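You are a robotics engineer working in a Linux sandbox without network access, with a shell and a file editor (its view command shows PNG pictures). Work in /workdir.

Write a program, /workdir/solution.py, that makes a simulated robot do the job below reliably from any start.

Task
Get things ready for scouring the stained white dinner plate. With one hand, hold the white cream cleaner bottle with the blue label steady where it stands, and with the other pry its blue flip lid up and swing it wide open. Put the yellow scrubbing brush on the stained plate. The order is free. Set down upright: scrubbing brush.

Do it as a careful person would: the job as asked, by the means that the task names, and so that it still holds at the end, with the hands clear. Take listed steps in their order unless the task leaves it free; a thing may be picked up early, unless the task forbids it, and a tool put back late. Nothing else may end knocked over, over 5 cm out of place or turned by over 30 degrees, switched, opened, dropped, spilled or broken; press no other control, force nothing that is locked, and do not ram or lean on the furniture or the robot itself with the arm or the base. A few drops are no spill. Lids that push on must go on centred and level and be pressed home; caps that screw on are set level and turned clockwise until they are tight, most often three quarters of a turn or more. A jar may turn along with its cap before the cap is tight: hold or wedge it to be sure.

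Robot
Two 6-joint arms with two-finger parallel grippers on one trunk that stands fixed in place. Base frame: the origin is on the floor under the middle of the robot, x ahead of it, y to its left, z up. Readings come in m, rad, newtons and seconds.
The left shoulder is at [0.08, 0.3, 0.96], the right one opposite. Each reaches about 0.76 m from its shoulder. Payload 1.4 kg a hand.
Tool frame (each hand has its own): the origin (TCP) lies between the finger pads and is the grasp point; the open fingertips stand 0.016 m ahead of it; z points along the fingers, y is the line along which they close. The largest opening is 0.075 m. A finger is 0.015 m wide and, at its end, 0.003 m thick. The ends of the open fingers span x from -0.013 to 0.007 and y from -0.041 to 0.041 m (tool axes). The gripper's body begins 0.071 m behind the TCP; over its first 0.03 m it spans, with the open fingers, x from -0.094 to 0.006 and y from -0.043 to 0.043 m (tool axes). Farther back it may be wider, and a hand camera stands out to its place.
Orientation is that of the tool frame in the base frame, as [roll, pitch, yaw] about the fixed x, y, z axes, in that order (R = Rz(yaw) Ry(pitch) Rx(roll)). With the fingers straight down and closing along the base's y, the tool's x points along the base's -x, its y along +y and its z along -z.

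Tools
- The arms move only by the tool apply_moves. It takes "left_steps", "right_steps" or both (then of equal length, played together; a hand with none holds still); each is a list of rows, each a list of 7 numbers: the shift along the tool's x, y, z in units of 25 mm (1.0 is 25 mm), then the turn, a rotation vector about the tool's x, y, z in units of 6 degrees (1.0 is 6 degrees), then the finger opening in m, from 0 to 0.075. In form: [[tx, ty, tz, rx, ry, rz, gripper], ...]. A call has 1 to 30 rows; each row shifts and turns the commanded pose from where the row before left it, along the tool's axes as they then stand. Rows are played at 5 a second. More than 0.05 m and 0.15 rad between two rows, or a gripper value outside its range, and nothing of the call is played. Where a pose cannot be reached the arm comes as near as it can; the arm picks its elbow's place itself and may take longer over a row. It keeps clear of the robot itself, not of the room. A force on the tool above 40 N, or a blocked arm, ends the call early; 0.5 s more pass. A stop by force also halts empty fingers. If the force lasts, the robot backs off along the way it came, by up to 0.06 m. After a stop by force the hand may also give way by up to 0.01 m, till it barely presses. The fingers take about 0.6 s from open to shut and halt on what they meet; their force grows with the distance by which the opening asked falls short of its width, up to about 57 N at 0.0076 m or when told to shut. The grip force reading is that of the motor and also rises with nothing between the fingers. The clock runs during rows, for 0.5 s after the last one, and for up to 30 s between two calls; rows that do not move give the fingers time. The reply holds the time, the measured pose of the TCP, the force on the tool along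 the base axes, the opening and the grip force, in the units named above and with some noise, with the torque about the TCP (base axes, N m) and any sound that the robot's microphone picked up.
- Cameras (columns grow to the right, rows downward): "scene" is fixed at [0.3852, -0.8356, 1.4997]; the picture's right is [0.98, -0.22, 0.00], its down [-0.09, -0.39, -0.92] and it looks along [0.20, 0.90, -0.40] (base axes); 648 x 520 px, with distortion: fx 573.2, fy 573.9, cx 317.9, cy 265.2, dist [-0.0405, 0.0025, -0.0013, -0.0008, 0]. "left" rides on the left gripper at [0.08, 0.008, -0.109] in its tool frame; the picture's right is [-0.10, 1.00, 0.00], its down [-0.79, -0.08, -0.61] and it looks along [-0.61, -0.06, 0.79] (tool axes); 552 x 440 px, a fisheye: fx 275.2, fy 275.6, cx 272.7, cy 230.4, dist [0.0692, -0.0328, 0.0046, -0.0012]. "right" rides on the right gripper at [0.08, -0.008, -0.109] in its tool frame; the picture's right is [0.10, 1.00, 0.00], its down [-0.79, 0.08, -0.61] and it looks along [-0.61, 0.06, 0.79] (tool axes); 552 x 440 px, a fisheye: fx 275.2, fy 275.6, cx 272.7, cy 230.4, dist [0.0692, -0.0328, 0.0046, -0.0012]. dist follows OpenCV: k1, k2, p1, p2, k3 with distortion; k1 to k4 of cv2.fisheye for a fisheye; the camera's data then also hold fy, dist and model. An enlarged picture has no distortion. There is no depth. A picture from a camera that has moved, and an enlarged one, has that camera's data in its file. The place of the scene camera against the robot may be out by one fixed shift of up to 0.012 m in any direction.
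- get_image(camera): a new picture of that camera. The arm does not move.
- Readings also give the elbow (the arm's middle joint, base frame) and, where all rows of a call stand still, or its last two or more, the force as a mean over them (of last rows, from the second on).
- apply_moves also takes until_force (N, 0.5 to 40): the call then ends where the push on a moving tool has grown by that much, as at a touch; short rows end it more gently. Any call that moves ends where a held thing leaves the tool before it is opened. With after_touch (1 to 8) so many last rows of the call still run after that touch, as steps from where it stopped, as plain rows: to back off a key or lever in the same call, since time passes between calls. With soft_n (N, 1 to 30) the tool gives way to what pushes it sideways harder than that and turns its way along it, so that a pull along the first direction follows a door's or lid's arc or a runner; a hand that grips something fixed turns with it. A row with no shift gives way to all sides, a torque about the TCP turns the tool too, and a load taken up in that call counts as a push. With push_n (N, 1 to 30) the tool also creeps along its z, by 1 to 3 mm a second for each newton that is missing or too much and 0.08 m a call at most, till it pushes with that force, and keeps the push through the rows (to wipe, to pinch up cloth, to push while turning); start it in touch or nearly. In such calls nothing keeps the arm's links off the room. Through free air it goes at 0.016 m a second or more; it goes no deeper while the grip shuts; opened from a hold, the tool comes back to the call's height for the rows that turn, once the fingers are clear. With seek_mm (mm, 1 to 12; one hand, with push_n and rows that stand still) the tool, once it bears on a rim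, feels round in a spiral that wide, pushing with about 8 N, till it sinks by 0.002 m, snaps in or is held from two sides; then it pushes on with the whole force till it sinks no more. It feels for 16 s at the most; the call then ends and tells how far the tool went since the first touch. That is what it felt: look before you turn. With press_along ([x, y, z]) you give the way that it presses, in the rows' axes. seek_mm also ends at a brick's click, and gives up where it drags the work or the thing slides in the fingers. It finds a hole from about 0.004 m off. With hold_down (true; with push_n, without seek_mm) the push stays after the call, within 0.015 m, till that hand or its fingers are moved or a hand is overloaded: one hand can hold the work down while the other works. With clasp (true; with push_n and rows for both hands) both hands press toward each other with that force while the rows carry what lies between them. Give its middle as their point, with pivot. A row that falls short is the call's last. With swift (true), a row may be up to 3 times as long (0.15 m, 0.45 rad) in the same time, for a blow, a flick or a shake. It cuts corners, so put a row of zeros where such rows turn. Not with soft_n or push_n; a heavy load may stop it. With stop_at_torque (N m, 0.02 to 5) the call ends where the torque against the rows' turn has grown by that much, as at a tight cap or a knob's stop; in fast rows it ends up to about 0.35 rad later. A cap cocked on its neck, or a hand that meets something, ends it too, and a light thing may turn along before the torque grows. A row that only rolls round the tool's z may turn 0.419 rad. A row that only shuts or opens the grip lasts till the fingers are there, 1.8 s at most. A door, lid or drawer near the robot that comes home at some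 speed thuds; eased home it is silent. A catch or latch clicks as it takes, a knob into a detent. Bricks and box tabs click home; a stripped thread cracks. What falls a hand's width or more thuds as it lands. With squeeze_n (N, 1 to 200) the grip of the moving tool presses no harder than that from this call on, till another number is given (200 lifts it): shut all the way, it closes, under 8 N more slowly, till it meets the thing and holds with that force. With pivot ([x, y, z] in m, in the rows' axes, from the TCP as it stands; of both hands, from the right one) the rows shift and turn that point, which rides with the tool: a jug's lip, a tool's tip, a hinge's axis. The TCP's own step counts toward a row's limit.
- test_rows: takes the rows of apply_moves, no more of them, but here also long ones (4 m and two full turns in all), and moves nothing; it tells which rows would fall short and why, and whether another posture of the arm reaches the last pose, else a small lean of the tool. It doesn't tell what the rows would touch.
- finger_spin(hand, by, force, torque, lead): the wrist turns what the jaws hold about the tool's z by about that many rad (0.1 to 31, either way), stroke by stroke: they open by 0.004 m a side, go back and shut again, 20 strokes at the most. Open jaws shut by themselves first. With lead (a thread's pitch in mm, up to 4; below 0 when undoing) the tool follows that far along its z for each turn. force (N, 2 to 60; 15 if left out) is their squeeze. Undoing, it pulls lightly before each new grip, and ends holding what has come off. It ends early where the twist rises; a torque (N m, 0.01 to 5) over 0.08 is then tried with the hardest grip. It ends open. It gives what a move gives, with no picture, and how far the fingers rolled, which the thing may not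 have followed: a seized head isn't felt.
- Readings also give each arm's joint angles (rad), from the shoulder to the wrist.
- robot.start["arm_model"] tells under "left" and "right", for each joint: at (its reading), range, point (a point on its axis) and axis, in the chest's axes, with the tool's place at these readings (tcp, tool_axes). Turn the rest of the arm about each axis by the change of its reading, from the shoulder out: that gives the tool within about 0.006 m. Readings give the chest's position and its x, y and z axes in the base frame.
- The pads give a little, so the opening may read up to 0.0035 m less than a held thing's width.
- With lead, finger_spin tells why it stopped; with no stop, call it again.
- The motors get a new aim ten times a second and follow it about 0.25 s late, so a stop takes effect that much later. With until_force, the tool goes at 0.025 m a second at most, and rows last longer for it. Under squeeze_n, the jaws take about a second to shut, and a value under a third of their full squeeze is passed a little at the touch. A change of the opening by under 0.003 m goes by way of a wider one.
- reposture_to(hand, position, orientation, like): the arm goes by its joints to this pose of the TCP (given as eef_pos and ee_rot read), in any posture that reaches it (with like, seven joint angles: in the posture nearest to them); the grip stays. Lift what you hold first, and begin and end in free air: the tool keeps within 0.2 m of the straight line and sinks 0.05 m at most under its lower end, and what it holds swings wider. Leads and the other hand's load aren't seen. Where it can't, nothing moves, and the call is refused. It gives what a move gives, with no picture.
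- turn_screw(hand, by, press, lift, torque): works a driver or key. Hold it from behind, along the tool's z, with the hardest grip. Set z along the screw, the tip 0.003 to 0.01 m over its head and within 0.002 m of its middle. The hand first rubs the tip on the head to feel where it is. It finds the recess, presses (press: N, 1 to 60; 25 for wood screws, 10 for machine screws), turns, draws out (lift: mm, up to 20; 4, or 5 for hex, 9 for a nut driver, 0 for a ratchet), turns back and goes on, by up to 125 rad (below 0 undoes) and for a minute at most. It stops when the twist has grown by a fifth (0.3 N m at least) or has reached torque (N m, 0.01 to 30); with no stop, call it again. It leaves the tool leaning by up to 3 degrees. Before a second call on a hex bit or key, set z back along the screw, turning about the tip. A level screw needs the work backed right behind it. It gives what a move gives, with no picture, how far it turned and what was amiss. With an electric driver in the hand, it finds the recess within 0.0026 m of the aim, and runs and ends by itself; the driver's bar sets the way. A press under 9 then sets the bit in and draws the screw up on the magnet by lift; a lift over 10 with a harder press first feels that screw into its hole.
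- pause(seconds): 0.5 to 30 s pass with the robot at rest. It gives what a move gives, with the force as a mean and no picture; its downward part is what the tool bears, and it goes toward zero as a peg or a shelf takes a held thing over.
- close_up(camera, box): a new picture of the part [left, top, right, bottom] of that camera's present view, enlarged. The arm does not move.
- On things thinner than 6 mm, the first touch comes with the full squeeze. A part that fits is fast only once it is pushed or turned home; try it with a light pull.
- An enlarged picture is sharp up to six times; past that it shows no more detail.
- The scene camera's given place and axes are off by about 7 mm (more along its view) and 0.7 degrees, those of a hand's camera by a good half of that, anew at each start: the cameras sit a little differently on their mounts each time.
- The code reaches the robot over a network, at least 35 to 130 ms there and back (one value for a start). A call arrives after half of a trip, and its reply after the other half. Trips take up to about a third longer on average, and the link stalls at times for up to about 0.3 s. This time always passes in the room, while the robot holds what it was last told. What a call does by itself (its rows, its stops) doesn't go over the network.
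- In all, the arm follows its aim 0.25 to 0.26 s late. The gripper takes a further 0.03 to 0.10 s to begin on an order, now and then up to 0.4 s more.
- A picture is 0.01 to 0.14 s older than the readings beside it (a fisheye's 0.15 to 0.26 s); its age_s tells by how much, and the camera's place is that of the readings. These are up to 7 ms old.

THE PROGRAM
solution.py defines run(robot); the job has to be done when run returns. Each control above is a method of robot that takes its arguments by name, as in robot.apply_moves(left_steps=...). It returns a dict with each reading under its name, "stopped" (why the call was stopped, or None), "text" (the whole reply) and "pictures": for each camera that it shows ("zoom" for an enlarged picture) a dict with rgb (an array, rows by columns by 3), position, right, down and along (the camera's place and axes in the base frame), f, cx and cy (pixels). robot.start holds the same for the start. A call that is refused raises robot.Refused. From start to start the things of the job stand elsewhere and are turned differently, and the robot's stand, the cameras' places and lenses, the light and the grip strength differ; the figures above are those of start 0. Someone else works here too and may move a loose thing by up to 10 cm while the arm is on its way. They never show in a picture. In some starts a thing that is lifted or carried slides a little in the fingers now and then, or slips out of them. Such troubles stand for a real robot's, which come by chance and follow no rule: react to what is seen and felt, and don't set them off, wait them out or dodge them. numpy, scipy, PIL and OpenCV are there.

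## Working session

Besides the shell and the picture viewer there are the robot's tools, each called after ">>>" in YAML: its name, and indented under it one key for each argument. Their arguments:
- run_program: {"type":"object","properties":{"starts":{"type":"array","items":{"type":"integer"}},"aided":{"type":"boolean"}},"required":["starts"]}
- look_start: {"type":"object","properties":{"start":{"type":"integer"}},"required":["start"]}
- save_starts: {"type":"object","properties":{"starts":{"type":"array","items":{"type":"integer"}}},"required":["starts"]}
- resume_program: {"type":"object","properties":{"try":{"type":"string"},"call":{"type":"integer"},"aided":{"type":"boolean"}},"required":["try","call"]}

Start 0 reads:
time: 0.0
left_eef_pos: [0.3063, 0.2979, 0.8854]
left_ee_rot: [-3.134, 0.003, 3.133]
left_contact_force: [-0.8, -0.8, 0.5]
left_torque: [-0.01, -0.01, -0.01]
left_opening: 0.075
left_grip_force: 0.0
left_joint angles: [0.005, 0.138, 0.0, 2.063, 0.937, 1.564, -0.003]
left_elbow: [0.116, 0.3002, 1.222]
right_eef_pos: [0.3065, -0.3002, 0.8845]
right_ee_rot: [3.134, 0.003, -3.14]
right_contact_force: [-0.4, 0.6, 0.0]
right_torque: [0.03, -0.01, 0.02]
right_opening: 0.075
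right_grip_force: 0.0
right_joint angles: [-0.003, 0.138, 0.0, 2.065, 0.934, 1.564, -0.007]
right_elbow: [0.116, -0.2998, 1.221]
chest position: [0.0001, -0.0001, 0.96]
chest axes: [[1.0, 0.0, 0.0], [0.0, 1.0, 0.0], [0.0, 0.0, 1.0]]
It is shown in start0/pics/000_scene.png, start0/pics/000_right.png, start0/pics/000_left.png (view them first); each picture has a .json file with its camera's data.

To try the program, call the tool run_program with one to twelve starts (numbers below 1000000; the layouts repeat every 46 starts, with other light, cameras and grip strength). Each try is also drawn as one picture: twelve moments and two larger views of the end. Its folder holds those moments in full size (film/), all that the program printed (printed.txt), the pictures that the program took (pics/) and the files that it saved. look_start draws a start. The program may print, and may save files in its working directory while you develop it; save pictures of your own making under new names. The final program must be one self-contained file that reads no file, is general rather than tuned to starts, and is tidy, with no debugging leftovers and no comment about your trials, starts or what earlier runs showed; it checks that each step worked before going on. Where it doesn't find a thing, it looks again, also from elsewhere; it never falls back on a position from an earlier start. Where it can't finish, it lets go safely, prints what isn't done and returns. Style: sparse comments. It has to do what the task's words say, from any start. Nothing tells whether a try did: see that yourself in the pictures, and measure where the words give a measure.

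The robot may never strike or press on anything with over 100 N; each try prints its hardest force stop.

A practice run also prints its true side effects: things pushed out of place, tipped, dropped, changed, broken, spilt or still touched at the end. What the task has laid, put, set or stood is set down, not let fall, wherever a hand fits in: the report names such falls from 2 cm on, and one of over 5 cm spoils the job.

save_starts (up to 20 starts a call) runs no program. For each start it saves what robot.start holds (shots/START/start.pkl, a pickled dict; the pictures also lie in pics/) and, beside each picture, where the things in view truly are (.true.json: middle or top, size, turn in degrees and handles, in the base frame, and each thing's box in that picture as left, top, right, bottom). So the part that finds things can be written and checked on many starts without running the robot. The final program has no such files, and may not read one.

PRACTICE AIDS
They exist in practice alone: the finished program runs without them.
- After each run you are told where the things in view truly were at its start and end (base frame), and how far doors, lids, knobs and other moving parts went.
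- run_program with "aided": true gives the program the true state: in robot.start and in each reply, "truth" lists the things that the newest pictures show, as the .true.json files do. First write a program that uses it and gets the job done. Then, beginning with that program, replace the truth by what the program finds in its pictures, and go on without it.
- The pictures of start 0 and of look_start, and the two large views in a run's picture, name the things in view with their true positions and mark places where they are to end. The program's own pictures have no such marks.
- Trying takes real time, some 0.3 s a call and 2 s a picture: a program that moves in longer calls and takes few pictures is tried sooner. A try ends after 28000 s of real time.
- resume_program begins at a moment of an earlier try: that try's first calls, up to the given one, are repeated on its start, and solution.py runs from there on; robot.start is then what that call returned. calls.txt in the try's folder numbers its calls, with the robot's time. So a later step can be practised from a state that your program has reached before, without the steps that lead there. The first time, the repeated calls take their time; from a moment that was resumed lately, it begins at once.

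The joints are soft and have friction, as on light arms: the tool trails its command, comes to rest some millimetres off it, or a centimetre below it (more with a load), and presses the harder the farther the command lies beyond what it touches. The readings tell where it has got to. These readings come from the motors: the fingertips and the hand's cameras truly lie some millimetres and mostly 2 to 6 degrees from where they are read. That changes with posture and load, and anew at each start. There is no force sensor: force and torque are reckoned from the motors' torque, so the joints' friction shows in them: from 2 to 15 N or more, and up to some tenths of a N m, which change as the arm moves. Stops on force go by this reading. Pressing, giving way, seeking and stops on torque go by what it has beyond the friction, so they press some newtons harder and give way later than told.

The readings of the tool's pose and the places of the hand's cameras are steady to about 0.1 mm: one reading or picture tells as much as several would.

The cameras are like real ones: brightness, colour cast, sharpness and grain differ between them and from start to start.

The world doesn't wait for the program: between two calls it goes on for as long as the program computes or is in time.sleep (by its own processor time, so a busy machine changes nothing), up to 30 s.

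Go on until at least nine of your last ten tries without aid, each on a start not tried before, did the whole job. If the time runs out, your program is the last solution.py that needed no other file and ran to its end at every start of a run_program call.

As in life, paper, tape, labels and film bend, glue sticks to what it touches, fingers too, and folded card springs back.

```bash
cd /workdir; ls -laR . | head -50; cat start0/pics/*.json; nproc; free -g; python3 -V; pip list 2>/dev/null
```

```text
.:
total 16
drwxr-xr-x  4 agent agent 4096 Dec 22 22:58 .
drwxr-xr-x 22 root  root  4096 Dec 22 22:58 ..
drwxr-xr-x  2 agent agent 4096 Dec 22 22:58 pics
drwxr-xr-x  3 agent agent 4096 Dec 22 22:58 start0

./pics:
total 8
drwxr-xr-x 2 agent agent 4096 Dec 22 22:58 .
drwxr-xr-x 4 agent agent 4096 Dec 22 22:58 ..

./start0:
total 12
drwxr-xr-x 3 agent agent 4096 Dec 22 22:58 .
drwxr-xr-x 4 agent agent 4096 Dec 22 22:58 ..
drwxr-xr-x 2 agent agent 4096 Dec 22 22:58 pics

./start0/pics:
total 1184
drwxr-xr-x 2 agent agent   4096 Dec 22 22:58 .
drwxr-xr-x 3 agent agent   4096 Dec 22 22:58 ..
-rw-r--r-- 1 agent agent    274 Jan  1  1970 000_left.json
-rw-r--r-- 1 agent agent 375078 Jan  1  1970 000_left.png
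-rw-r--r-- 1 agent agent    275 Jan  1  1970 000_right.json
-rw-r--r-- 1 agent agent 318227 Jan  1  1970 000_right.png
-rw-r--r-- 1 agent agent    278 Jan  1  1970 000_scene.json
-rw-r--r-- 1 agent agent 493377 Jan  1  1970 000_scene.png
{"position": [0.2273, 0.3065, 0.9942], "right": [0.106, 0.9943, -0.0067], "down": [0.783, -0.0794, 0.6169], "along": [0.613, -0.0707, -0.7869], "f": 275.2, "cx": 272.7, "cy": 230.4, "fy": 275.6, "dist": [0.0692, -0.0328, 0.0046, -0.0012], "model": "fisheye", "age_s": 0.199}{"position": [0.2252, -0.3093, 0.9932], "right": [-0.0999, 0.995, 0.0053], "down": [0.7836, 0.0754, 0.6168], "along": [0.6133, 0.0657, -0.7871], "f": 275.2, "cx": 272.7, "cy": 230.4, "fy": 275.6, "dist": [0.0692, -0.0328, 0.0046, -0.0012], "model": "fisheye", "age_s": 0.208}{"position": [0.3852, -0.8356, 1.4997], "right": [0.9756, -0.2197, 0.0], "down": [-0.0869, -0.3858, -0.9185], "along": [0.2018, 0.896, -0.3955], "f": 573.2, "cx": 317.9, "cy": 265.2, "fy": 573.9, "dist": [-0.0405, 0.0025, -0.0013, -0.0008, 0], "model": "radial", "age_s": 0.044}2
               total        used        free      shared  buff/cache   available
Mem:               3           0           3           0           0           3
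Swap:              0           0           0
Python 3.13.15
```

View /workdir/start0/pics/000_scene.png

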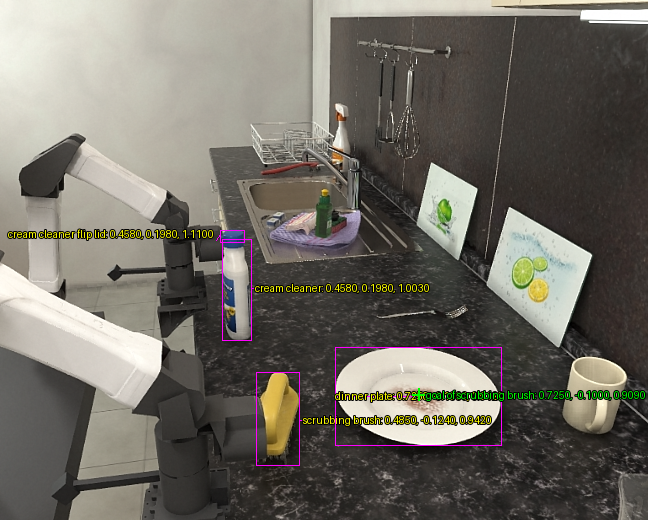

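View /workdir/start0/pics/000_right.png

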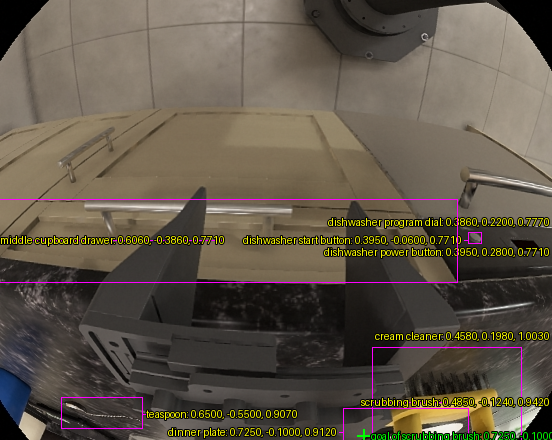

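View /workdir/start0/pics/000_left.png

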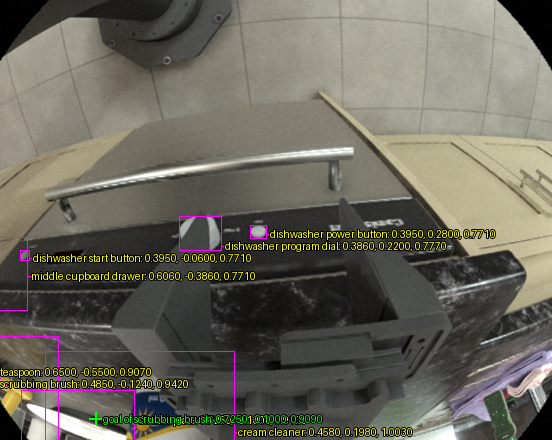

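>>> save_starts:
  starts: [0,1,2,3,4,5,6,7,8,9,10,11,12,13,14,15,16,17,18,19]

```text
shots/0: start.pkl, pics/000_scene.true.json, pics/000_right.true.json, pics/000_left.true.json
shots/1: start.pkl, pics/000_scene.true.json, pics/000_right.true.json, pics/000_left.true.json
shots/2: start.pkl, pics/000_scene.true.json, pics/000_right.true.json, pics/000_left.true.json
shots/3: start.pkl, pics/000_scene.true.json, pics/000_right.true.json, pics/000_left.true.json
shots/4: start.pkl, pics/000_scene.true.json, pics/000_right.true.json, pics/000_left.true.json
shots/5: start.pkl, pics/000_scene.true.json, pics/000_right.true.json, pics/000_left.true.json
shots/6: start.pkl, pics/000_scene.true.json, pics/000_right.true.json, pics/000_left.true.json
shots/7: start.pkl, pics/000_scene.true.json, pics/000_right.true.json, pics/000_left.true.json
shots/8: start.pkl, pics/000_scene.true.json, pics/000_right.true.json, pics/000_left.true.json
shots/9: start.pkl, pics/000_scene.true.json, pics/000_right.true.json, pics/000_left.true.json
shots/10: start.pkl, pics/000_scene.true.json, pics/000_right.true.json, pics/000_left.true.json
shots/11: start.pkl, pics/000_scene.true.json, pics/000_right.true.json, pics/000_left.true.json
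shots/12: start.pkl, pics/000_scene.true.json, pics/000_right.true.json, pics/000_left.true.json
shots/13: start.pkl, pics/000_scene.true.json, pics/000_right.true.json, pics/000_left.true.json
shots/14: start.pkl, pics/000_scene.true.json, pics/000_right.true.json, pics/000_left.true.json
shots/15: start.pkl, pics/000_scene.true.json, pics/000_right.true.json, pics/000_left.true.json
shots/16: start.pkl, pics/000_scene.true.json, pics/000_right.true.json, pics/000_left.true.json
shots/17: start.pkl, pics/000_scene.true.json, pics/000_right.true.json, pics/000_left.true.json
shots/18: start.pkl, pics/000_scene.true.json, pics/000_right.true.json, pics/000_left.true.json
shots/19: start.pkl, pics/000_scene.true.json, pics/000_right.true.json, pics/000_left.true.json
```

>>> look_start:
  start: 1

```text
time: 0.0
left_eef_pos: [0.3058, 0.2994, 0.8847]
left_ee_rot: [-3.136, 0.002, 3.138]
left_contact_force: [0.0, 0.0, -0.5]
left_torque: [-0.03, -0.02, 0.0]
left_opening: 0.075
left_grip_force: 0.0
left_joint angles: [0.0, 0.138, 0.0, 2.065, 0.935, 1.566, -0.003]
left_elbow: [0.1159, 0.3001, 1.2208]
right_eef_pos: [0.3067, -0.3002, 0.8844]
right_ee_rot: [3.136, 0.005, -3.141]
right_contact_force: [-0.7, 0.0, -0.4]
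right_torque: [-0.02, 0.0, 0.02]
right_opening: 0.075
right_grip_force: 0.1
right_joint angles: [-0.003, 0.14, 0.0, 2.065, 0.932, 1.566, -0.003]
right_elbow: [0.1168, -0.3001, 1.2211]
chest position: [0.0001, 0.0001, 0.96]
chest axes: [[1.0, 0.0, 0.0], [0.0, 1.0, 0.0], [0.0, 0.0, 1.0]]
pictures: runs/002_start1/pics/000_scene.png, runs/002_start1/pics/000_right.png, runs/002_start1/pics/000_left.png
```

>>> save_starts:
  starts: [20,21,22,23,24,25,26,27,28,29,30,31,32,33,34,35,36,37,38,39]

```text
shots/20: start.pkl, pics/000_scene.true.json, pics/000_right.true.json, pics/000_left.true.json
shots/21: start.pkl, pics/000_scene.true.json, pics/000_right.true.json, pics/000_left.true.json
shots/22: start.pkl, pics/000_scene.true.json, pics/000_right.true.json, pics/000_left.true.json
shots/23: start.pkl, pics/000_scene.true.json, pics/000_right.true.json, pics/000_left.true.json
shots/24: start.pkl, pics/000_scene.true.json, pics/000_right.true.json, pics/000_left.true.json
shots/25: start.pkl, pics/000_scene.true.json, pics/000_right.true.json, pics/000_left.true.json
shots/26: start.pkl, pics/000_scene.true.json, pics/000_right.true.json, pics/000_left.true.json
shots/27: start.pkl, pics/000_scene.true.json, pics/000_right.true.json, pics/000_left.true.json
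shots/28: start.pkl, pics/000_scene.true.json, pics/000_right.true.json, pics/000_left.true.json
shots/29: start.pkl, pics/000_scene.true.json, pics/000_right.true.json, pics/000_left.true.json
shots/30: start.pkl, pics/000_scene.true.json, pics/000_right.true.json, pics/000_left.true.json
shots/31: start.pkl, pics/000_scene.true.json, pics/000_right.true.json, pics/000_left.true.json
shots/32: start.pkl, pics/000_scene.true.json, pics/000_right.true.json, pics/000_left.true.json
shots/33: start.pkl, pics/000_scene.true.json, pics/000_right.true.json, pics/000_left.true.json
shots/34: start.pkl, pics/000_scene.true.json, pics/000_right.true.json, pics/000_left.true.json
shots/35: start.pkl, pics/000_scene.true.json, pics/000_right.true.json, pics/000_left.true.json
shots/36: start.pkl, pics/000_scene.true.json, pics/000_right.true.json, pics/000_left.true.json
shots/37: start.pkl, pics/000_scene.true.json, pics/000_right.true.json, pics/000_left.true.json
shots/38: start.pkl, pics/000_scene.true.json, pics/000_right.true.json, pics/000_left.true.json
shots/39: start.pkl, pics/000_scene.true.json, pics/000_right.true.json, pics/000_left.true.json
```

>>> save_starts:
  starts: [40,41,42,43,44,45]

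```text
shots/40: start.pkl, pics/000_scene.true.json, pics/000_right.true.json, pics/000_left.true.json
shots/41: start.pkl, pics/000_scene.true.json, pics/000_right.true.json, pics/000_left.true.json
shots/42: start.pkl, pics/000_scene.true.json, pics/000_right.true.json, pics/000_left.true.json
shots/43: start.pkl, pics/000_scene.true.json, pics/000_right.true.json, pics/000_left.true.json
shots/44: start.pkl, pics/000_scene.true.json, pics/000_right.true.json, pics/000_left.true.json
shots/45: start.pkl, pics/000_scene.true.json, pics/000_right.true.json, pics/000_left.true.json
```

```bash
cd /workdir; ls -R shots/0 runs; cat shots/0/pics/000_scene.true.json; echo; cat shots/0/pics/000_right.true.json; python3 -c "
import pickle
d=pickle.load(open('shots/0/start.pkl','rb'))
for k,v in d.items():
    if k=='pictures':
        for c,p in v.items(): print(c,{a:(b if a!='rgb' else b.shape) for a,b in p.items()})
    else: print(k,repr(v))
import numpy,scipy,cv2,PIL
print(numpy.__version__,scipy.__version__,cv2.__version__,PIL.__version__)
"; python3 -c "import matplotlib" ; python3 -c "import sklearn"; python3 -c "import torch"; which gcc g++
```

```text
runs:
002_start1

runs/002_start1:
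pics

runs/002_start1/pics:
000_left.json
000_left.png
000_right.json
000_right.png
000_scene.json
000_scene.png

shots/0:
pics
start.pkl

shots/0/pics:
000_left.json
000_left.png
000_left.true.json
000_right.json
000_right.png
000_right.true.json
000_scene.json
000_scene.png
000_scene.true.json
{"time_s": 0.0, "things": [{"name": "cream cleaner", "centre": [0.458, 0.198, 1.003], "size": [0.08, 0.046, 0.205], "yaw": -83.0, "tilt": 0, "foot_top_z": [0.9, 1.105], "box": [222, 239, 251, 340]}, {"name": "cream cleaner flip lid", "centre": [0.458, 0.198, 1.11], "handles": [[0.436, 0.195, 1.107]], "moves": "turns", "axis": [-0.12, 0.99, 0.0], "pivot": [0.478, 0.2, 1.107], "now": -0.0, "shut_open": [0.0, 150.0], "box": [220, 230, 244, 242]}, {"name": "scrubbing brush", "centre": [0.485, -0.124, 0.942], "size": [0.163, 0.063, 0.084], "yaw": 72.0, "tilt": 0, "foot_top_z": [0.9, 0.984], "handles": [[0.482, -0.133, 0.975]], "box": [256, 372, 299, 465]}, {"name": "dinner plate", "centre": [0.725, -0.1, 0.912], "size": [0.27, 0.266, 0.025], "yaw": 107.0, "tilt": 0, "foot_top_z": [0.9, 0.925], "box": [335, 347, 501, 445]}, {"name": "dishwasher power button", "centre": [0.395, 0.28, 0.771], "handles": [[0.393, 0.28, 0.771]], "moves": "slides", "axis": [1.0, 0.0, 0.0], "now": -0.0, "shut_open": [0.0, 0.002]}, {"name": "dishwasher program dial", "centre": [0.386, 0.22, 0.777], "handles": [[0.383, 0.22, 0.777]], "moves": "turns", "axis": [1.0, 0.0, 0.0], "pivot": [0.397, 0.22, 0.777], "now": 0.0, "shut_open": [0.0, 240.0]}, {"name": "dishwasher start button", "centre": [0.395, -0.06, 0.771], "handles": [[0.393, -0.06, 0.771]], "moves": "slides", "axis": [1.0, 0.0, 0.0], "now": -0.0, "shut_open": [0.0, 0.002]}, {"name": "middle cupboard drawer", "centre": [0.606, -0.386, 0.771], "handles":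 [[0.362, -0.386, 0.788]], "moves": "slides", "axis": [-1.0, 0.0, 0.0], "now": 0.0, "shut_open": [0.0, 0.473]}, {"name": "teaspoon", "centre": [0.65, -0.55, 0.907], "size": [0.14, 0.029, 0.014], "yaw": -90.0, "tilt": 0, "foot_top_z": [0.9, 0.914], "handles": [[0.65, -0.531, 0.907]]}]}
{"time_s": 0.0, "things": [{"name": "cream cleaner", "centre": [0.458, 0.198, 1.003], "size": [0.08, 0.046, 0.205], "yaw": -83.0, "tilt": 0, "foot_top_z": [0.9, 1.105], "box": [580, 330, 588, 347]}, {"name": "cream cleaner flip lid", "centre": [0.458, 0.198, 1.11], "handles": [[0.436, 0.195, 1.107]], "moves": "turns", "axis": [-0.12, 0.99, 0.0], "pivot": [0.478, 0.2, 1.107], "now": -0.0, "shut_open": [0.0, 150.0]}, {"name": "scrubbing brush", "centre": [0.485, -0.124, 0.942], "size": [0.163, 0.063, 0.084], "yaw": 72.0, "tilt": 0, "foot_top_z": [0.9, 0.984], "handles": [[0.482, -0.133, 0.975]], "box": [372, 347, 521, 483]}, {"name": "dinner plate", "centre": [0.725, -0.1, 0.912], "size": [0.27, 0.266, 0.025], "yaw": 107.0, "tilt": 0, "foot_top_z": [0.9, 0.925], "box": [343, 408, 468, 464]}, {"name": "dishwasher power button", "centre": [0.395, 0.28, 0.771], "handles": [[0.393, 0.28, 0.771]], "moves": "slides", "axis": [1.0, 0.0, 0.0], "now": -0.0, "shut_open": [0.0, 0.002], "box": [593, 242, 596, 246]}, {"name": "dishwasher program dial", "centre": [0.386, 0.22, 0.777], "handles": [[0.383, 0.22, 0.777]], "moves": "turns", "axis": [1.0, 0.0, 0.0], "pivot": [0.397, 0.22, 0.777], "now": 0.0, "shut_open": [0.0, 240.0], "box": [573, 229, 595, 254]}, {"name": "dishwasher start button", "centre": [0.395, -0.06, 0.771], "handles": [[0.393, -0.06, 0.771]], "moves": "slides", "axis": [1.0, 0.0, 0.0], "now": -0.0, "shut_open": [0.0, 0.002], "box": [468, 232, 481, 243]}, {"name": "middle cupboard drawer",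 "centre": [0.606, -0.386, 0.771], "handles": [[0.362, -0.386, 0.788]], "moves": "slides", "axis": [-1.0, 0.0, 0.0], "now": 0.0, "shut_open": [0.0, 0.473], "box": [-15, 199, 457, 282]}, {"name": "teaspoon", "centre": [0.65, -0.55, 0.907], "size": [0.14, 0.029, 0.014], "yaw": -90.0, "tilt": 0, "foot_top_z": [0.9, 0.914], "handles": [[0.65, -0.531, 0.907]], "box": [61, 397, 142, 428]}]}stopped None
text 'time: 0.0\nleft_eef_pos: [0.3063, 0.2979, 0.8854]\nleft_ee_rot: [-3.134, 0.003, 3.133]\nleft_contact_force: [-0.8, -0.8, 0.5]\nleft_torque: [-0.01, -0.01, -0.01]\nleft_opening: 0.075\nleft_grip_force: 0.0\nleft_joint angles: [0.005, 0.138, 0.0, 2.063, 0.937, 1.564, -0.003]\nleft_elbow: [0.116, 0.3002, 1.222]\nright_eef_pos: [0.3065, -0.3002, 0.8845]\nright_ee_rot: [3.134, 0.003, -3.14]\nright_contact_force: [-0.4, 0.6, 0.0]\nright_torque: [0.03, -0.01, 0.02]\nright_opening: 0.075\nright_grip_force: 0.0\nright_joint angles: [-0.003, 0.138, 0.0, 2.065, 0.934, 1.564, -0.007]\nright_elbow: [0.116, -0.2998, 1.221]\nchest position: [0.0001, -0.0001, 0.96]\nchest axes: [[1.0, 0.0, 0.0], [0.0, 1.0, 0.0], [0.0, 0.0, 1.0]]'
time 0.0
left_eef_pos [0.3063, 0.2979, 0.8854]
left_ee_rot [-3.134, 0.003, 3.133]
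left_contact_force [-0.8, -0.8, 0.5]
left_torque [-0.01, -0.01, -0.01]
left_opening 0.075
left_grip_force 0.0
left_joint angles [0.005, 0.138, 0.0, 2.063, 0.937, 1.564, -0.003]
left_elbow [0.116, 0.3002, 1.222]
right_eef_pos [0.3065, -0.3002, 0.8845]
right_ee_rot [3.134, 0.003, -3.14]
right_contact_force [-0.4, 0.6, 0.0]
right_torque [0.03, -0.01, 0.02]
right_opening 0.075
right_grip_force 0.0
right_joint angles [-0.003, 0.138, 0.0, 2.065, 0.934, 1.564, -0.007]
right_elbow [0.116, -0.2998, 1.221]
chest position [0.0001, -0.0001, 0.96]
chest axes [[1.0, 0.0, 0.0], [0.0, 1.0, 0.0], [0.0, 0.0, 1.0]]
scene {'position': array([ 0.3852, -0.8356,  1.4997]), 'right': array([ 0.9756, -0.2197,  0.    ]), 'down': array([-0.0869, -0.3858, -0.9185]), 'along': array([ 0.2018,  0.896 , -0.3955]), 'f': 573.2, 'cx': 317.9, 'cy': 265.2, 'fy': 573.9, 'dist': array([-0.0405,  0.0025, -0.0013, -0.0008,  0.    ]), 'model': 'radial', 'age_s': 0.044, 'rgb': (520, 648, 3)}
right {'position': array([ 0.2252, -0.3093,  0.9932]), 'right': array([-0.0999,  0.995 ,  0.0053]), 'down': array([0.7836, 0.0754, 0.6168]), 'along': array([ 0.6133,  0.0657, -0.7871]), 'f': 275.2, 'cx': 272.7, 'cy': 230.4, 'fy': 275.6, 'dist': array([ 0.0692, -0.0328,  0.0046, -0.0012]), 'model': 'fisheye', 'age_s': 0.208, 'rgb': (440, 552, 3)}
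left {'position': array([0.2273, 0.3065, 0.9942]), 'right': array([ 0.106 ,  0.9943, -0.0067]), 'down': array([ 0.783 , -0.0794,  0.6169]), 'along': array([ 0.613 , -0.0707, -0.7869]), 'f': 275.2, 'cx': 272.7, 'cy': 230.4, 'fy': 275.6, 'dist': array([ 0.0692, -0.0328,  0.0046, -0.0012]), 'model': 'fisheye', 'age_s': 0.199, 'rgb': (440, 552, 3)}
arm_model {'left': {'at': [0.00454, 0.13701, 0.0, 2.06298, 0.93759, 1.56416, -0.00419], 'range': [[-2.58309, 3.01942], [-1.53589, 2.05949], [0.0, 0.0], [0.03491, 3.05433], [-1.53589, 1.53589], [0.03491, 3.10669], [-2.05949, 2.05949]], 'point': [[0.06, 0.3, -0.0409], [0.08, 0.2999, 0.0], [0.08, 0.2999, 0.0], [0.1161, 0.2997, 0.2615], [0.3494, 0.2987, 0.1659], [0.3893, 0.2985, 0.092], [0.3499, 0.2985, 0.0566]], 'axis': [[0.0, 0.0, -1.0], [0.0045, 1.0, 0.0], [0.0, 0.0, 0.0], [0.0045, 1.0, 0.0], [0.0045, 1.0, 0.0], [1.0, -0.0045, 0.0041], [-0.0041, 0.0067, 1.0]], 'slides': [False, False, False, False, False, False, False], 'tcp': [0.3064, 0.298, -0.0746], 'tool_axes': [[-1.0, 0.0087, -0.0041], [0.0087, 0.9999, -0.0066], [0.0041, -0.0067, -1.0]]}, 'right': {'at': [-0.00401, 0.13788, 0.0, 2.06542, 0.93393, 1.56451, -0.00611], 'range': [[-2.58309, 3.01942], [-1.53589, 2.05949], [0.0, 0.0], [0.03491, 3.05433], [-1.53589, 1.53589], [0.03491, 3.10669], [-2.05949, 2.05949]], 'point': [[0.06, -0.3, -0.0409], [0.08, -0.3001, 0.0], [0.08, -0.3001, 0.0], [0.1163, -0.3002, 0.2615], [0.3494, -0.3011, 0.165], [0.3892, -0.3013, 0.0912], [0.3498, -0.3009, 0.0557]], 'axis': [[0.0, 0.0, 1.0], [0.0039, 1.0, 0.0], [0.0, 0.0, 0.0], [0.0039, 1.0, 0.0], [0.0039, 1.0, 0.0], [-1.0, 0.0039, -0.0042], [0.0042, 0.0063, -1.0]], 'slides': [False, False, False, False, False, False, False], 'tcp': [0.3064, -0.3002, -0.0755], 'tool_axes': [[-1.0, -0.0023, -0.0042], [-0.0023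, 1.0, 0.0063], [0.0042, 0.0063, -1.0]]}}
2.3.5 1.16.1 4.12.0 12.3.0Traceback (most recent call last):
  File "<string>", line 1, in <module>
    import matplotlib
ModuleNotFoundError: No module named 'matplotlib'
Traceback (most recent call last):
  File "<string>", line 1, in <module>
    import sklearn
ModuleNotFoundError: No module named 'sklearn'
Traceback (most recent call last):
  File "<string>", line 1, in <module>
    import torch
ModuleNotFoundError: No module named 'torch'
which: no gcc in (/usr/local/sbin:/usr/local/bin:/usr/sbin:/usr/bin:/sbin:/bin)
which: no g++ in (/usr/local/sbin:/usr/local/bin:/usr/sbin:/usr/bin:/sbin:/bin)
```

```bash
cd /workdir; mkdir -p dev; cat > dev/summ.py <<'E'
import json,pickle,numpy as np,cv2
for s in range(46):
    t=json.load(open(f'shots/{s}/pics/000_scene.true.json'))['things']
    d=pickle.load(open(f'shots/{s}/start.pkl','rb'))
    T={x['name']:x for x in t}
    b=T.get('cream cleaner');l=T.get('cream cleaner flip lid');br=T.get('scrubbing brush');p=T.get('dinner plate')
    print(s,'B',b['centre'],b['size'],b['yaw'],'h',np.round(np.array(l['handles'][0])-l['centre'],3),'| br',br['centre'],br['size'],br['yaw'],'| P',p['centre'],p['size'][0],'| cam',d['pictures']['scene']['position'],d['left_eef_pos'][2],d['chest position'])
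    print('      ',[ (x['name'],x['centre']) for x in t if x['name'] not in('cream cleaner','cream cleaner flip lid','scrubbing brush','dinner plate') and x['centre'][2]>0.85])
ims=[pickle.load(open(f'shots/{s}/start.pkl','rb'))['pictures']['scene']['rgb'] for s in range(46)]
for k in range(0,46,6):
    g=[]
    for i in range(k,k+6):
        im=cv2.resize(ims[i],(648,520)).copy() if i<46 else np.zeros((520,648,3),np.uint8)
        cv2.putText(im,str(i),(10,30),0,1,(255,0,0),2); g.append(im)
    cv2.imwrite(f'dev/sheet{k//6}.png',np.vstack([np.hstack(g[:3]),np.hstack(g[3:])])[...,::-1])
E
python3 dev/summ.py
```

```text
0 B [0.458, 0.198, 1.003] [0.08, 0.046, 0.205] -83.0 h [-0.022 -0.003 -0.003] | br [0.485, -0.124, 0.942] [0.163, 0.063, 0.084] 72.0 | P [0.725, -0.1, 0.912] 0.27 | cam [ 0.3852 -0.8356  1.4997] 0.8854 [0.0001, -0.0001, 0.96]
       [('teaspoon', [0.65, -0.55, 0.907])]
1 B [0.497, 0.098, 1.003] [0.08, 0.046, 0.205] 26.0 h [ 0.01  -0.02  -0.003] | br [0.562, -0.091, 0.942] [0.163, 0.063, 0.084] 33.0 | P [0.82, -0.229, 0.912] 0.27 | cam [ 0.6027 -0.9623  1.4071] 0.8847 [0.0001, 0.0001, 0.96]
       []
2 B [0.592, 0.163, 1.003] [0.08, 0.046, 0.205] 71.0 h [ 0.021 -0.007 -0.003] | br [0.549, -0.143, 0.942] [0.163, 0.063, 0.084] -46.0 | P [0.823, -0.181, 0.912] 0.27 | cam [0.0897 0.6528 1.5166] 0.8853 [0.0001, 0.0002, 0.96]
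       []
3 B [0.498, 0.051, 1.003] [0.08, 0.046, 0.205] 23.0 h [ 0.009 -0.02  -0.003] | br [0.434, -0.127, 0.942] [0.163, 0.063, 0.084] -58.0 | P [0.72, -0.077, 0.912] 0.27 | cam [ 0.3908 -1.2813  1.5795] 1.0333 [0.0, 0.0001, 0.9599]
       [('teaspoon', [0.6, -0.65, 0.907])]
4 B [0.602, 0.1, 1.003] [0.08, 0.046, 0.205] 18.0 h [ 0.007 -0.021 -0.003] | br [0.507, -0.074, 0.942] [0.163, 0.063, 0.084] 43.0 | P [0.77, -0.271, 0.912] 0.27 | cam [0.6318 0.8569 1.3835] 0.8887 [0.0001, -0.0, 0.9599]
       [('dishwasher tablet', [0.629, 0.603, 0.903]), ('washing-up liquid bottle', [0.754, 0.444, 0.966]), ('striped dishcloth', [0.714, 0.534, 0.922]), ('checked tea towel', [0.749, 0.504, 0.903]), ('bottle cap', [0.756, 0.444, 1.019]), ('pull nozzle', [0.756, 0.444, 1.037]), ('dishwasher tablet', [0.655, 0.654, 0.904]), ('scouring sponge', [0.792, 0.5, 0.922]), ('sink plug', [0.792, 0.5, 0.948])]
5 B [0.522, 0.207, 1.003] [0.08, 0.046, 0.205] 86.0 h [ 0.022 -0.001 -0.003] | br [0.514, -0.081, 0.942] [0.163, 0.063, 0.084] -138.0 | P [0.82, -0.194, 0.912] 0.27 | cam [0.435  0.9012 1.3583] 0.8853 [-0.0001, 0.0001, 0.9601]
       []
6 B [0.564, 0.151, 1.003] [0.08, 0.046, 0.205] 169.0 h [ 0.004  0.022 -0.003] | br [0.467, 0.016, 0.942] [0.163, 0.063, 0.084] -153.0 | P [0.72, -0.085, 0.912] 0.27 | cam [ 0.8869 -0.9484  1.2854] 1.033 [-0.0, -0.0, 0.96]
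       [('teaspoon', [0.6, -0.45, 0.907]), ('mug', [0.6, -0.668, 0.947])]
7 B [0.62, 0.137, 1.003] [0.08, 0.046, 0.205] -43.0 h [-0.015 -0.016 -0.003] | br [0.565, -0.057, 0.942] [0.163, 0.063, 0.084] -62.0 | P [0.805, -0.113, 0.912] 0.27 | cam [ 0.3923 -0.8597  1.4395] 0.8848 [0.0, 0.0, 0.9599]
       []
8 B [0.564, 0.148, 1.003] [0.08, 0.046, 0.205] -55.0 h [-0.018 -0.012 -0.003] | br [0.387, -0.137, 0.942] [0.163, 0.063, 0.084] -96.0 | P [0.669, -0.16, 0.912] 0.27 | cam [ 0.8253 -0.9387  1.325 ] 1.033 [-0.0, 0.0001, 0.96]
       [('teaspoon', [0.6, -0.55, 0.907])]
9 B [0.517, 0.169, 1.003] [0.08, 0.046, 0.205] -75.0 h [-0.021 -0.006 -0.003] | br [0.402, -0.146, 0.942] [0.163, 0.063, 0.084] 75.0 | P [0.685, -0.246, 0.912] 0.27 | cam [ 0.6897 -0.9763  1.3852] 1.0334 [0.0001, 0.0001, 0.9601]
       [('bottle cap', [0.706, 0.494, 1.019]), ('pull nozzle', [0.706, 0.494, 1.037]), ('washing-up liquid bottle', [0.704, 0.494, 0.966])]
10 B [0.602, 0.135, 1.003] [0.08, 0.046, 0.205] 11.0 h [ 0.004 -0.022 -0.003] | br [0.629, -0.169, 0.942] [0.163, 0.063, 0.084] 87.0 | P [0.82, -0.183, 0.912] 0.27 | cam [0.2233 0.7967 1.4256] 0.8845 [-0.0001, 0.0, 0.9599]
       []
11 B [0.43, 0.216, 1.003] [0.08, 0.046, 0.205] 111.0 h [ 0.021  0.008 -0.003] | br [0.47, 0.047, 0.942] [0.163, 0.063, 0.084] -178.0 | P [0.74, -0.008, 0.912] 0.27 | cam [ 0.5421 -0.8069  1.478 ] 0.885 [0.0001, -0.0001, 0.9601]
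       []
12 B [0.609, 0.203, 1.003] [0.08, 0.046, 0.205] 84.0 h [ 0.022 -0.002 -0.003] | br [0.512, -0.13, 0.942] [0.163, 0.063, 0.084] -144.0 | P [0.82, -0.201, 0.912] 0.27 | cam [ 0.5872 -0.9327  1.3943] 0.8849 [-0.0001, 0.0002, 0.9601]
       []
13 B [0.5, 0.199, 1.003] [0.08, 0.046, 0.205] -76.0 h [-0.021 -0.005 -0.003] | br [0.525, 0.039, 0.942] [0.163, 0.063, 0.084] -24.0 | P [0.77, -0.006, 0.912] 0.27 | cam [ 0.4125 -0.814   1.4979] 0.8856 [0.0, 0.0002, 0.96]
       [('teaspoon', [0.65, -0.55, 0.907])]
14 B [0.588, 0.196, 1.003] [0.08, 0.046, 0.205] -145.0 h [-0.013  0.018 -0.003] | br [0.514, -0.113, 0.942] [0.163, 0.063, 0.084] 85.0 | P [0.785, -0.166, 0.912] 0.27 | cam [ 0.7972 -0.8754  1.3368] 0.8856 [-0.0, 0.0, 0.9602]
       []
15 B [0.531, 0.028, 1.003] [0.08, 0.046, 0.205] 90.0 h [ 0.022  0.    -0.003] | br [0.512, -0.216, 0.942] [0.163, 0.063, 0.084] 141.0 | P [0.752, -0.2, 0.912] 0.27 | cam [ 0.5298 -0.9346  1.3128] 0.8854 [0.0, -0.0001, 0.9601]
       []
16 B [0.474, 0.073, 1.003] [0.08, 0.046, 0.205] 137.0 h [ 0.015  0.016 -0.003] | br [0.555, -0.127, 0.942] [0.163, 0.063, 0.084] -66.0 | P [0.771, -0.12, 0.912] 0.27 | cam [0.9228 0.7631 1.4873] 0.8854 [0.0, 0.0, 0.9601]
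       []
17 B [0.458, 0.106, 1.003] [0.08, 0.046, 0.205] -31.0 h [-0.011 -0.019 -0.003] | br [0.54, -0.135, 0.942] [0.163, 0.063, 0.084] -45.0 | P [0.77, -0.23, 0.912] 0.27 | cam [ 0.6386 -0.9617  1.3647] 0.8859 [0.0, -0.0002, 0.9601]
       []
18 B [0.393, 0.281, 1.003] [0.08, 0.046, 0.205] 98.0 h [ 0.022  0.003 -0.003] | br [0.433, 0.156, 0.942] [0.163, 0.063, 0.084] -180.0 | P [0.751, -0.033, 0.912] 0.27 | cam [0.9667 0.8657 1.3665] 1.0344 [-0.0001, -0.0, 0.9599]
       [('teaspoon', [0.65, -0.55, 0.907])]
19 B [0.407, 0.122, 1.003] [0.08, 0.046, 0.205] 13.0 h [ 0.005 -0.021 -0.003] | br [0.527, -0.021, 0.942] [0.163, 0.063, 0.084] -173.0 | P [0.77, -0.162, 0.912] 0.27 | cam [0.6753 0.9336 1.2786] 0.8845 [-0.0, -0.0, 0.9603]
       []
20 B [0.605, 0.04, 1.003] [0.08, 0.046, 0.205] 110.0 h [ 0.021  0.008 -0.003] | br [0.467, -0.019, 0.942] [0.163, 0.063, 0.084] 101.0 | P [0.82, -0.187, 0.912] 0.27 | cam [0.8331 0.8328 1.5143] 0.8849 [0.0001, 0.0, 0.9599]
       []
21 B [0.559, 0.11, 1.003] [0.08, 0.046, 0.205] 151.0 h [ 0.011  0.019 -0.003] | br [0.547, -0.146, 0.942] [0.163, 0.063, 0.084] -144.0 | P [0.818, -0.125, 0.912] 0.27 | cam [0.9768 0.7728 1.4484] 0.8855 [-0.0001, -0.0, 0.9599]
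       []
22 B [0.492, 0.198, 1.003] [0.08, 0.046, 0.205] 49.0 h [ 0.017 -0.014 -0.003] | br [0.506, -0.078, 0.942] [0.163, 0.063, 0.084] -122.0 | P [0.82, -0.185, 0.912] 0.27 | cam [ 0.9919 -0.8542  1.3434] 0.8847 [-0.0001, 0.0001, 0.96]
       []
23 B [0.534, 0.281, 1.003] [0.08, 0.046, 0.205] -112.0 h [-0.02   0.008 -0.003] | br [0.503, 0.029, 0.942] [0.163, 0.063, 0.084] -25.0 | P [0.77, -0.09, 0.912] 0.27 | cam [0.4167 0.8612 1.4654] 0.8855 [0.0, 0.0001, 0.9598]
       []
24 B [0.516, 0.172, 1.003] [0.08, 0.046, 0.205] 76.0 h [ 0.021 -0.005 -0.003] | br [0.579, -0.039, 0.942] [0.163, 0.063, 0.084] 41.0 | P [0.82, -0.16, 0.912] 0.27 | cam [0.6934 1.2653 1.4064] 0.8856 [-0.0, 0.0001, 0.96]
       []
25 B [0.621, 0.212, 1.003] [0.08, 0.046, 0.205] 84.0 h [ 0.022 -0.002 -0.003] | br [0.623, -0.103, 0.942] [0.163, 0.063, 0.084] 89.0 | P [0.82, -0.159, 0.912] 0.27 | cam [ 0.225  -0.8127  1.3763] 0.8852 [0.0001, -0.0, 0.9601]
       []
26 B [0.584, 0.143, 1.003] [0.08, 0.046, 0.205] 49.0 h [ 0.017 -0.014 -0.003] | br [0.553, -0.143, 0.942] [0.163, 0.063, 0.084] 103.0 | P [0.82, -0.179, 0.912] 0.27 | cam [0.2578 0.7887 1.4867] 0.8847 [0.0, 0.0001, 0.9602]
       []
27 B [0.632, 0.268, 1.003] [0.08, 0.046, 0.205] -62.0 h [-0.019 -0.01  -0.003] | br [0.573, -0.041, 0.942] [0.163, 0.063, 0.084] -93.0 | P [0.803, -0.082, 0.912] 0.27 | cam [ 0.4174 -0.8548  1.4549] 0.8845 [0.0001, 0.0, 0.9598]
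       []
28 B [0.527, 0.098, 1.003] [0.08, 0.046, 0.205] -103.0 h [-0.021  0.005 -0.003] | br [0.578, -0.107, 0.942] [0.163, 0.063, 0.084] 13.0 | P [0.82, -0.154, 0.912] 0.27 | cam [0.9293 0.8083 1.4661] 0.8858 [0.0, -0.0, 0.9602]
       []
29 B [0.519, 0.079, 1.003] [0.08, 0.046, 0.205] -21.0 h [-0.008 -0.021 -0.003] | br [0.384, -0.188, 0.942] [0.163, 0.063, 0.084] 170.0 | P [0.659, -0.288, 0.912] 0.27 | cam [0.6468 0.7784 1.5013] 1.0337 [0.0, 0.0002, 0.9601]
       [('teaspoon', [0.6, -0.65, 0.907])]
30 B [0.504, 0.098, 1.003] [0.08, 0.046, 0.205] -3.0 h [-0.001 -0.022 -0.003] | br [0.496, -0.088, 0.942] [0.163, 0.063, 0.084] -3.0 | P [0.742, -0.131, 0.912] 0.27 | cam [ 0.8343 -0.8375  1.3494] 0.8851 [-0.0001, 0.0, 0.96]
       [('teaspoon', [0.65, -0.55, 0.907])]
31 B [0.538, 0.247, 1.003] [0.08, 0.046, 0.205] 39.0 h [ 0.014 -0.017 -0.003] | br [0.518, -0.011, 0.942] [0.163, 0.063, 0.084] 85.0 | P [0.754, -0.149, 0.912] 0.27 | cam [ 0.7074 -1.1532  1.6351] 0.8848 [-0.0001, -0.0001, 0.9601]
       []
32 B [0.491, 0.045, 1.003] [0.08, 0.046, 0.205] 126.0 h [ 0.018  0.013 -0.003] | br [0.476, -0.276, 0.942] [0.163, 0.063, 0.084] 121.0 | P [0.755, -0.283, 0.912] 0.27 | cam [0.975  0.7991 1.3732] 0.8867 [-0.0001, 0.0001, 0.96]
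       []
33 B [0.526, 0.284, 1.003] [0.08, 0.046, 0.205] -25.0 h [-0.009 -0.02  -0.003] | br [0.506, -0.146, 0.942] [0.163, 0.063, 0.084] 130.0 | P [0.752, -0.087, 0.912] 0.27 | cam [0.8948 0.8323 1.4248] 0.8847 [0.0001, -0.0002, 0.96]
       [('teaspoon', [0.65, -0.55, 0.907])]
34 B [0.588, 0.036, 1.003] [0.08, 0.046, 0.205] -30.0 h [-0.011 -0.019 -0.003] | br [0.582, -0.19, 0.942] [0.163, 0.063, 0.084] -98.0 | P [0.77, -0.17, 0.912] 0.27 | cam [ 0.3943 -0.8729  1.3725] 0.8887 [0.0, -0.0001, 0.9598]
       []
35 B [0.616, -0.005, 1.003] [0.08, 0.046, 0.205] -10.0 h [-0.004 -0.022 -0.003] | br [0.49, -0.231, 0.942] [0.163, 0.063, 0.084] -72.0 | P [0.77, -0.293, 0.912] 0.27 | cam [ 0.0242 -1.2198  1.3827] 0.8871 [0.0, 0.0, 0.9601]
       []
36 B [0.588, 0.171, 1.003] [0.08, 0.046, 0.205] 68.0 h [ 0.02  -0.008 -0.003] | br [0.454, -0.001, 0.942] [0.163, 0.063, 0.084] 24.0 | P [0.77, -0.006, 0.912] 0.27 | cam [0.6223 0.9081 1.3039] 0.8855 [-0.0, 0.0001, 0.9601]
       []
37 B [0.491, -0.065, 1.003] [0.08, 0.046, 0.205] 23.0 h [ 0.009 -0.02  -0.003] | br [0.586, -0.299, 0.942] [0.163, 0.063, 0.084] 88.0 | P [0.786, -0.266, 0.912] 0.27 | cam [ 0.231  -1.2324  1.6261] 0.8886 [0.0001, -0.0, 0.9601]
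       []
38 B [0.627, 0.216, 1.003] [0.08, 0.046, 0.205] 0.0 h [ 0.    -0.022 -0.003] | br [0.476, 0.078, 0.942] [0.163, 0.063, 0.084] -124.0 | P [0.752, 0.024, 0.912] 0.27 | cam [ 0.3724 -0.8807  1.3119] 0.8854 [0.0001, -0.0001, 0.96]
       []
39 B [0.433, 0.152, 1.003] [0.08, 0.046, 0.205] 60.0 h [ 0.019 -0.011 -0.003] | br [0.548, -0.142, 0.942] [0.163, 0.063, 0.084] -105.0 | P [0.77, -0.187, 0.912] 0.27 | cam [ 0.3635 -0.9095  1.4617] 0.8849 [0.0, -0.0001, 0.9598]
       [('teaspoon', [0.65, -0.55, 0.907])]
40 B [0.533, 0.294, 1.003] [0.08, 0.046, 0.205] -53.0 h [-0.018 -0.013 -0.003] | br [0.532, 0.098, 0.942] [0.163, 0.063, 0.084] -137.0 | P [0.718, -0.17, 0.912] 0.27 | cam [ 0.8251 -0.846   1.2976] 0.8845 [-0.0, 0.0001, 0.9601]
       []
41 B [0.603, 0.122, 1.003] [0.08, 0.046, 0.205] 45.0 h [ 0.016 -0.015 -0.003] | br [0.612, -0.19, 0.942] [0.163, 0.063, 0.084] 96.0 | P [0.81, -0.154, 0.912] 0.27 | cam [0.0452 0.6454 1.5005] 0.885 [0.0, 0.0001, 0.9601]
       []
42 B [0.64, -0.118, 1.003] [0.08, 0.046, 0.205] -47.0 h [-0.016 -0.015 -0.003] | br [0.471, -0.336, 0.942] [0.163, 0.063, 0.084] 32.0 | P [0.622, -0.609, 0.912] 0.27 | cam [ 0.0565 -1.152   1.4128] 0.885 [0.0001, 0.0001, 0.9598]
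       []
43 B [0.589, 0.181, 1.003] [0.08, 0.046, 0.205] 14.0 h [ 0.005 -0.021 -0.003] | br [0.499, -0.225, 0.942] [0.163, 0.063, 0.084] 55.0 | P [0.783, -0.22, 0.912] 0.27 | cam [ 0.6219 -0.9219  1.4449] 0.8869 [0.0, -0.0001, 0.96]
       []
44 B [0.512, 0.142, 1.003] [0.08, 0.046, 0.205] -109.0 h [-0.021  0.007 -0.003] | br [0.547, -0.193, 0.942] [0.163, 0.063, 0.084] -100.0 | P [0.798, -0.33, 0.912] 0.27 | cam [ 0.215  -0.9266  1.4972] 0.8852 [0.0, -0.0003, 0.9602]
       [('dishwasher tablet', [0.679, 0.553, 0.903]), ('striped dishcloth', [0.764, 0.484, 0.922]), ('washing-up liquid bottle', [0.804, 0.394, 0.966]), ('checked tea towel', [0.799, 0.454, 0.903]), ('dishwasher tablet', [0.705, 0.604, 0.904]), ('bottle cap', [0.806, 0.394, 1.019]), ('pull nozzle', [0.806, 0.394, 1.037])]
45 B [0.553, 0.063, 1.003] [0.08, 0.046, 0.205] 147.0 h [ 0.012  0.018 -0.003] | br [0.564, -0.247, 0.942] [0.163, 0.063, 0.084] 151.0 | P [0.811, -0.17, 0.912] 0.27 | cam [ 0.5998 -0.9208  1.3025] 0.8888 [-0.0, -0.0, 0.9598]
       []
```

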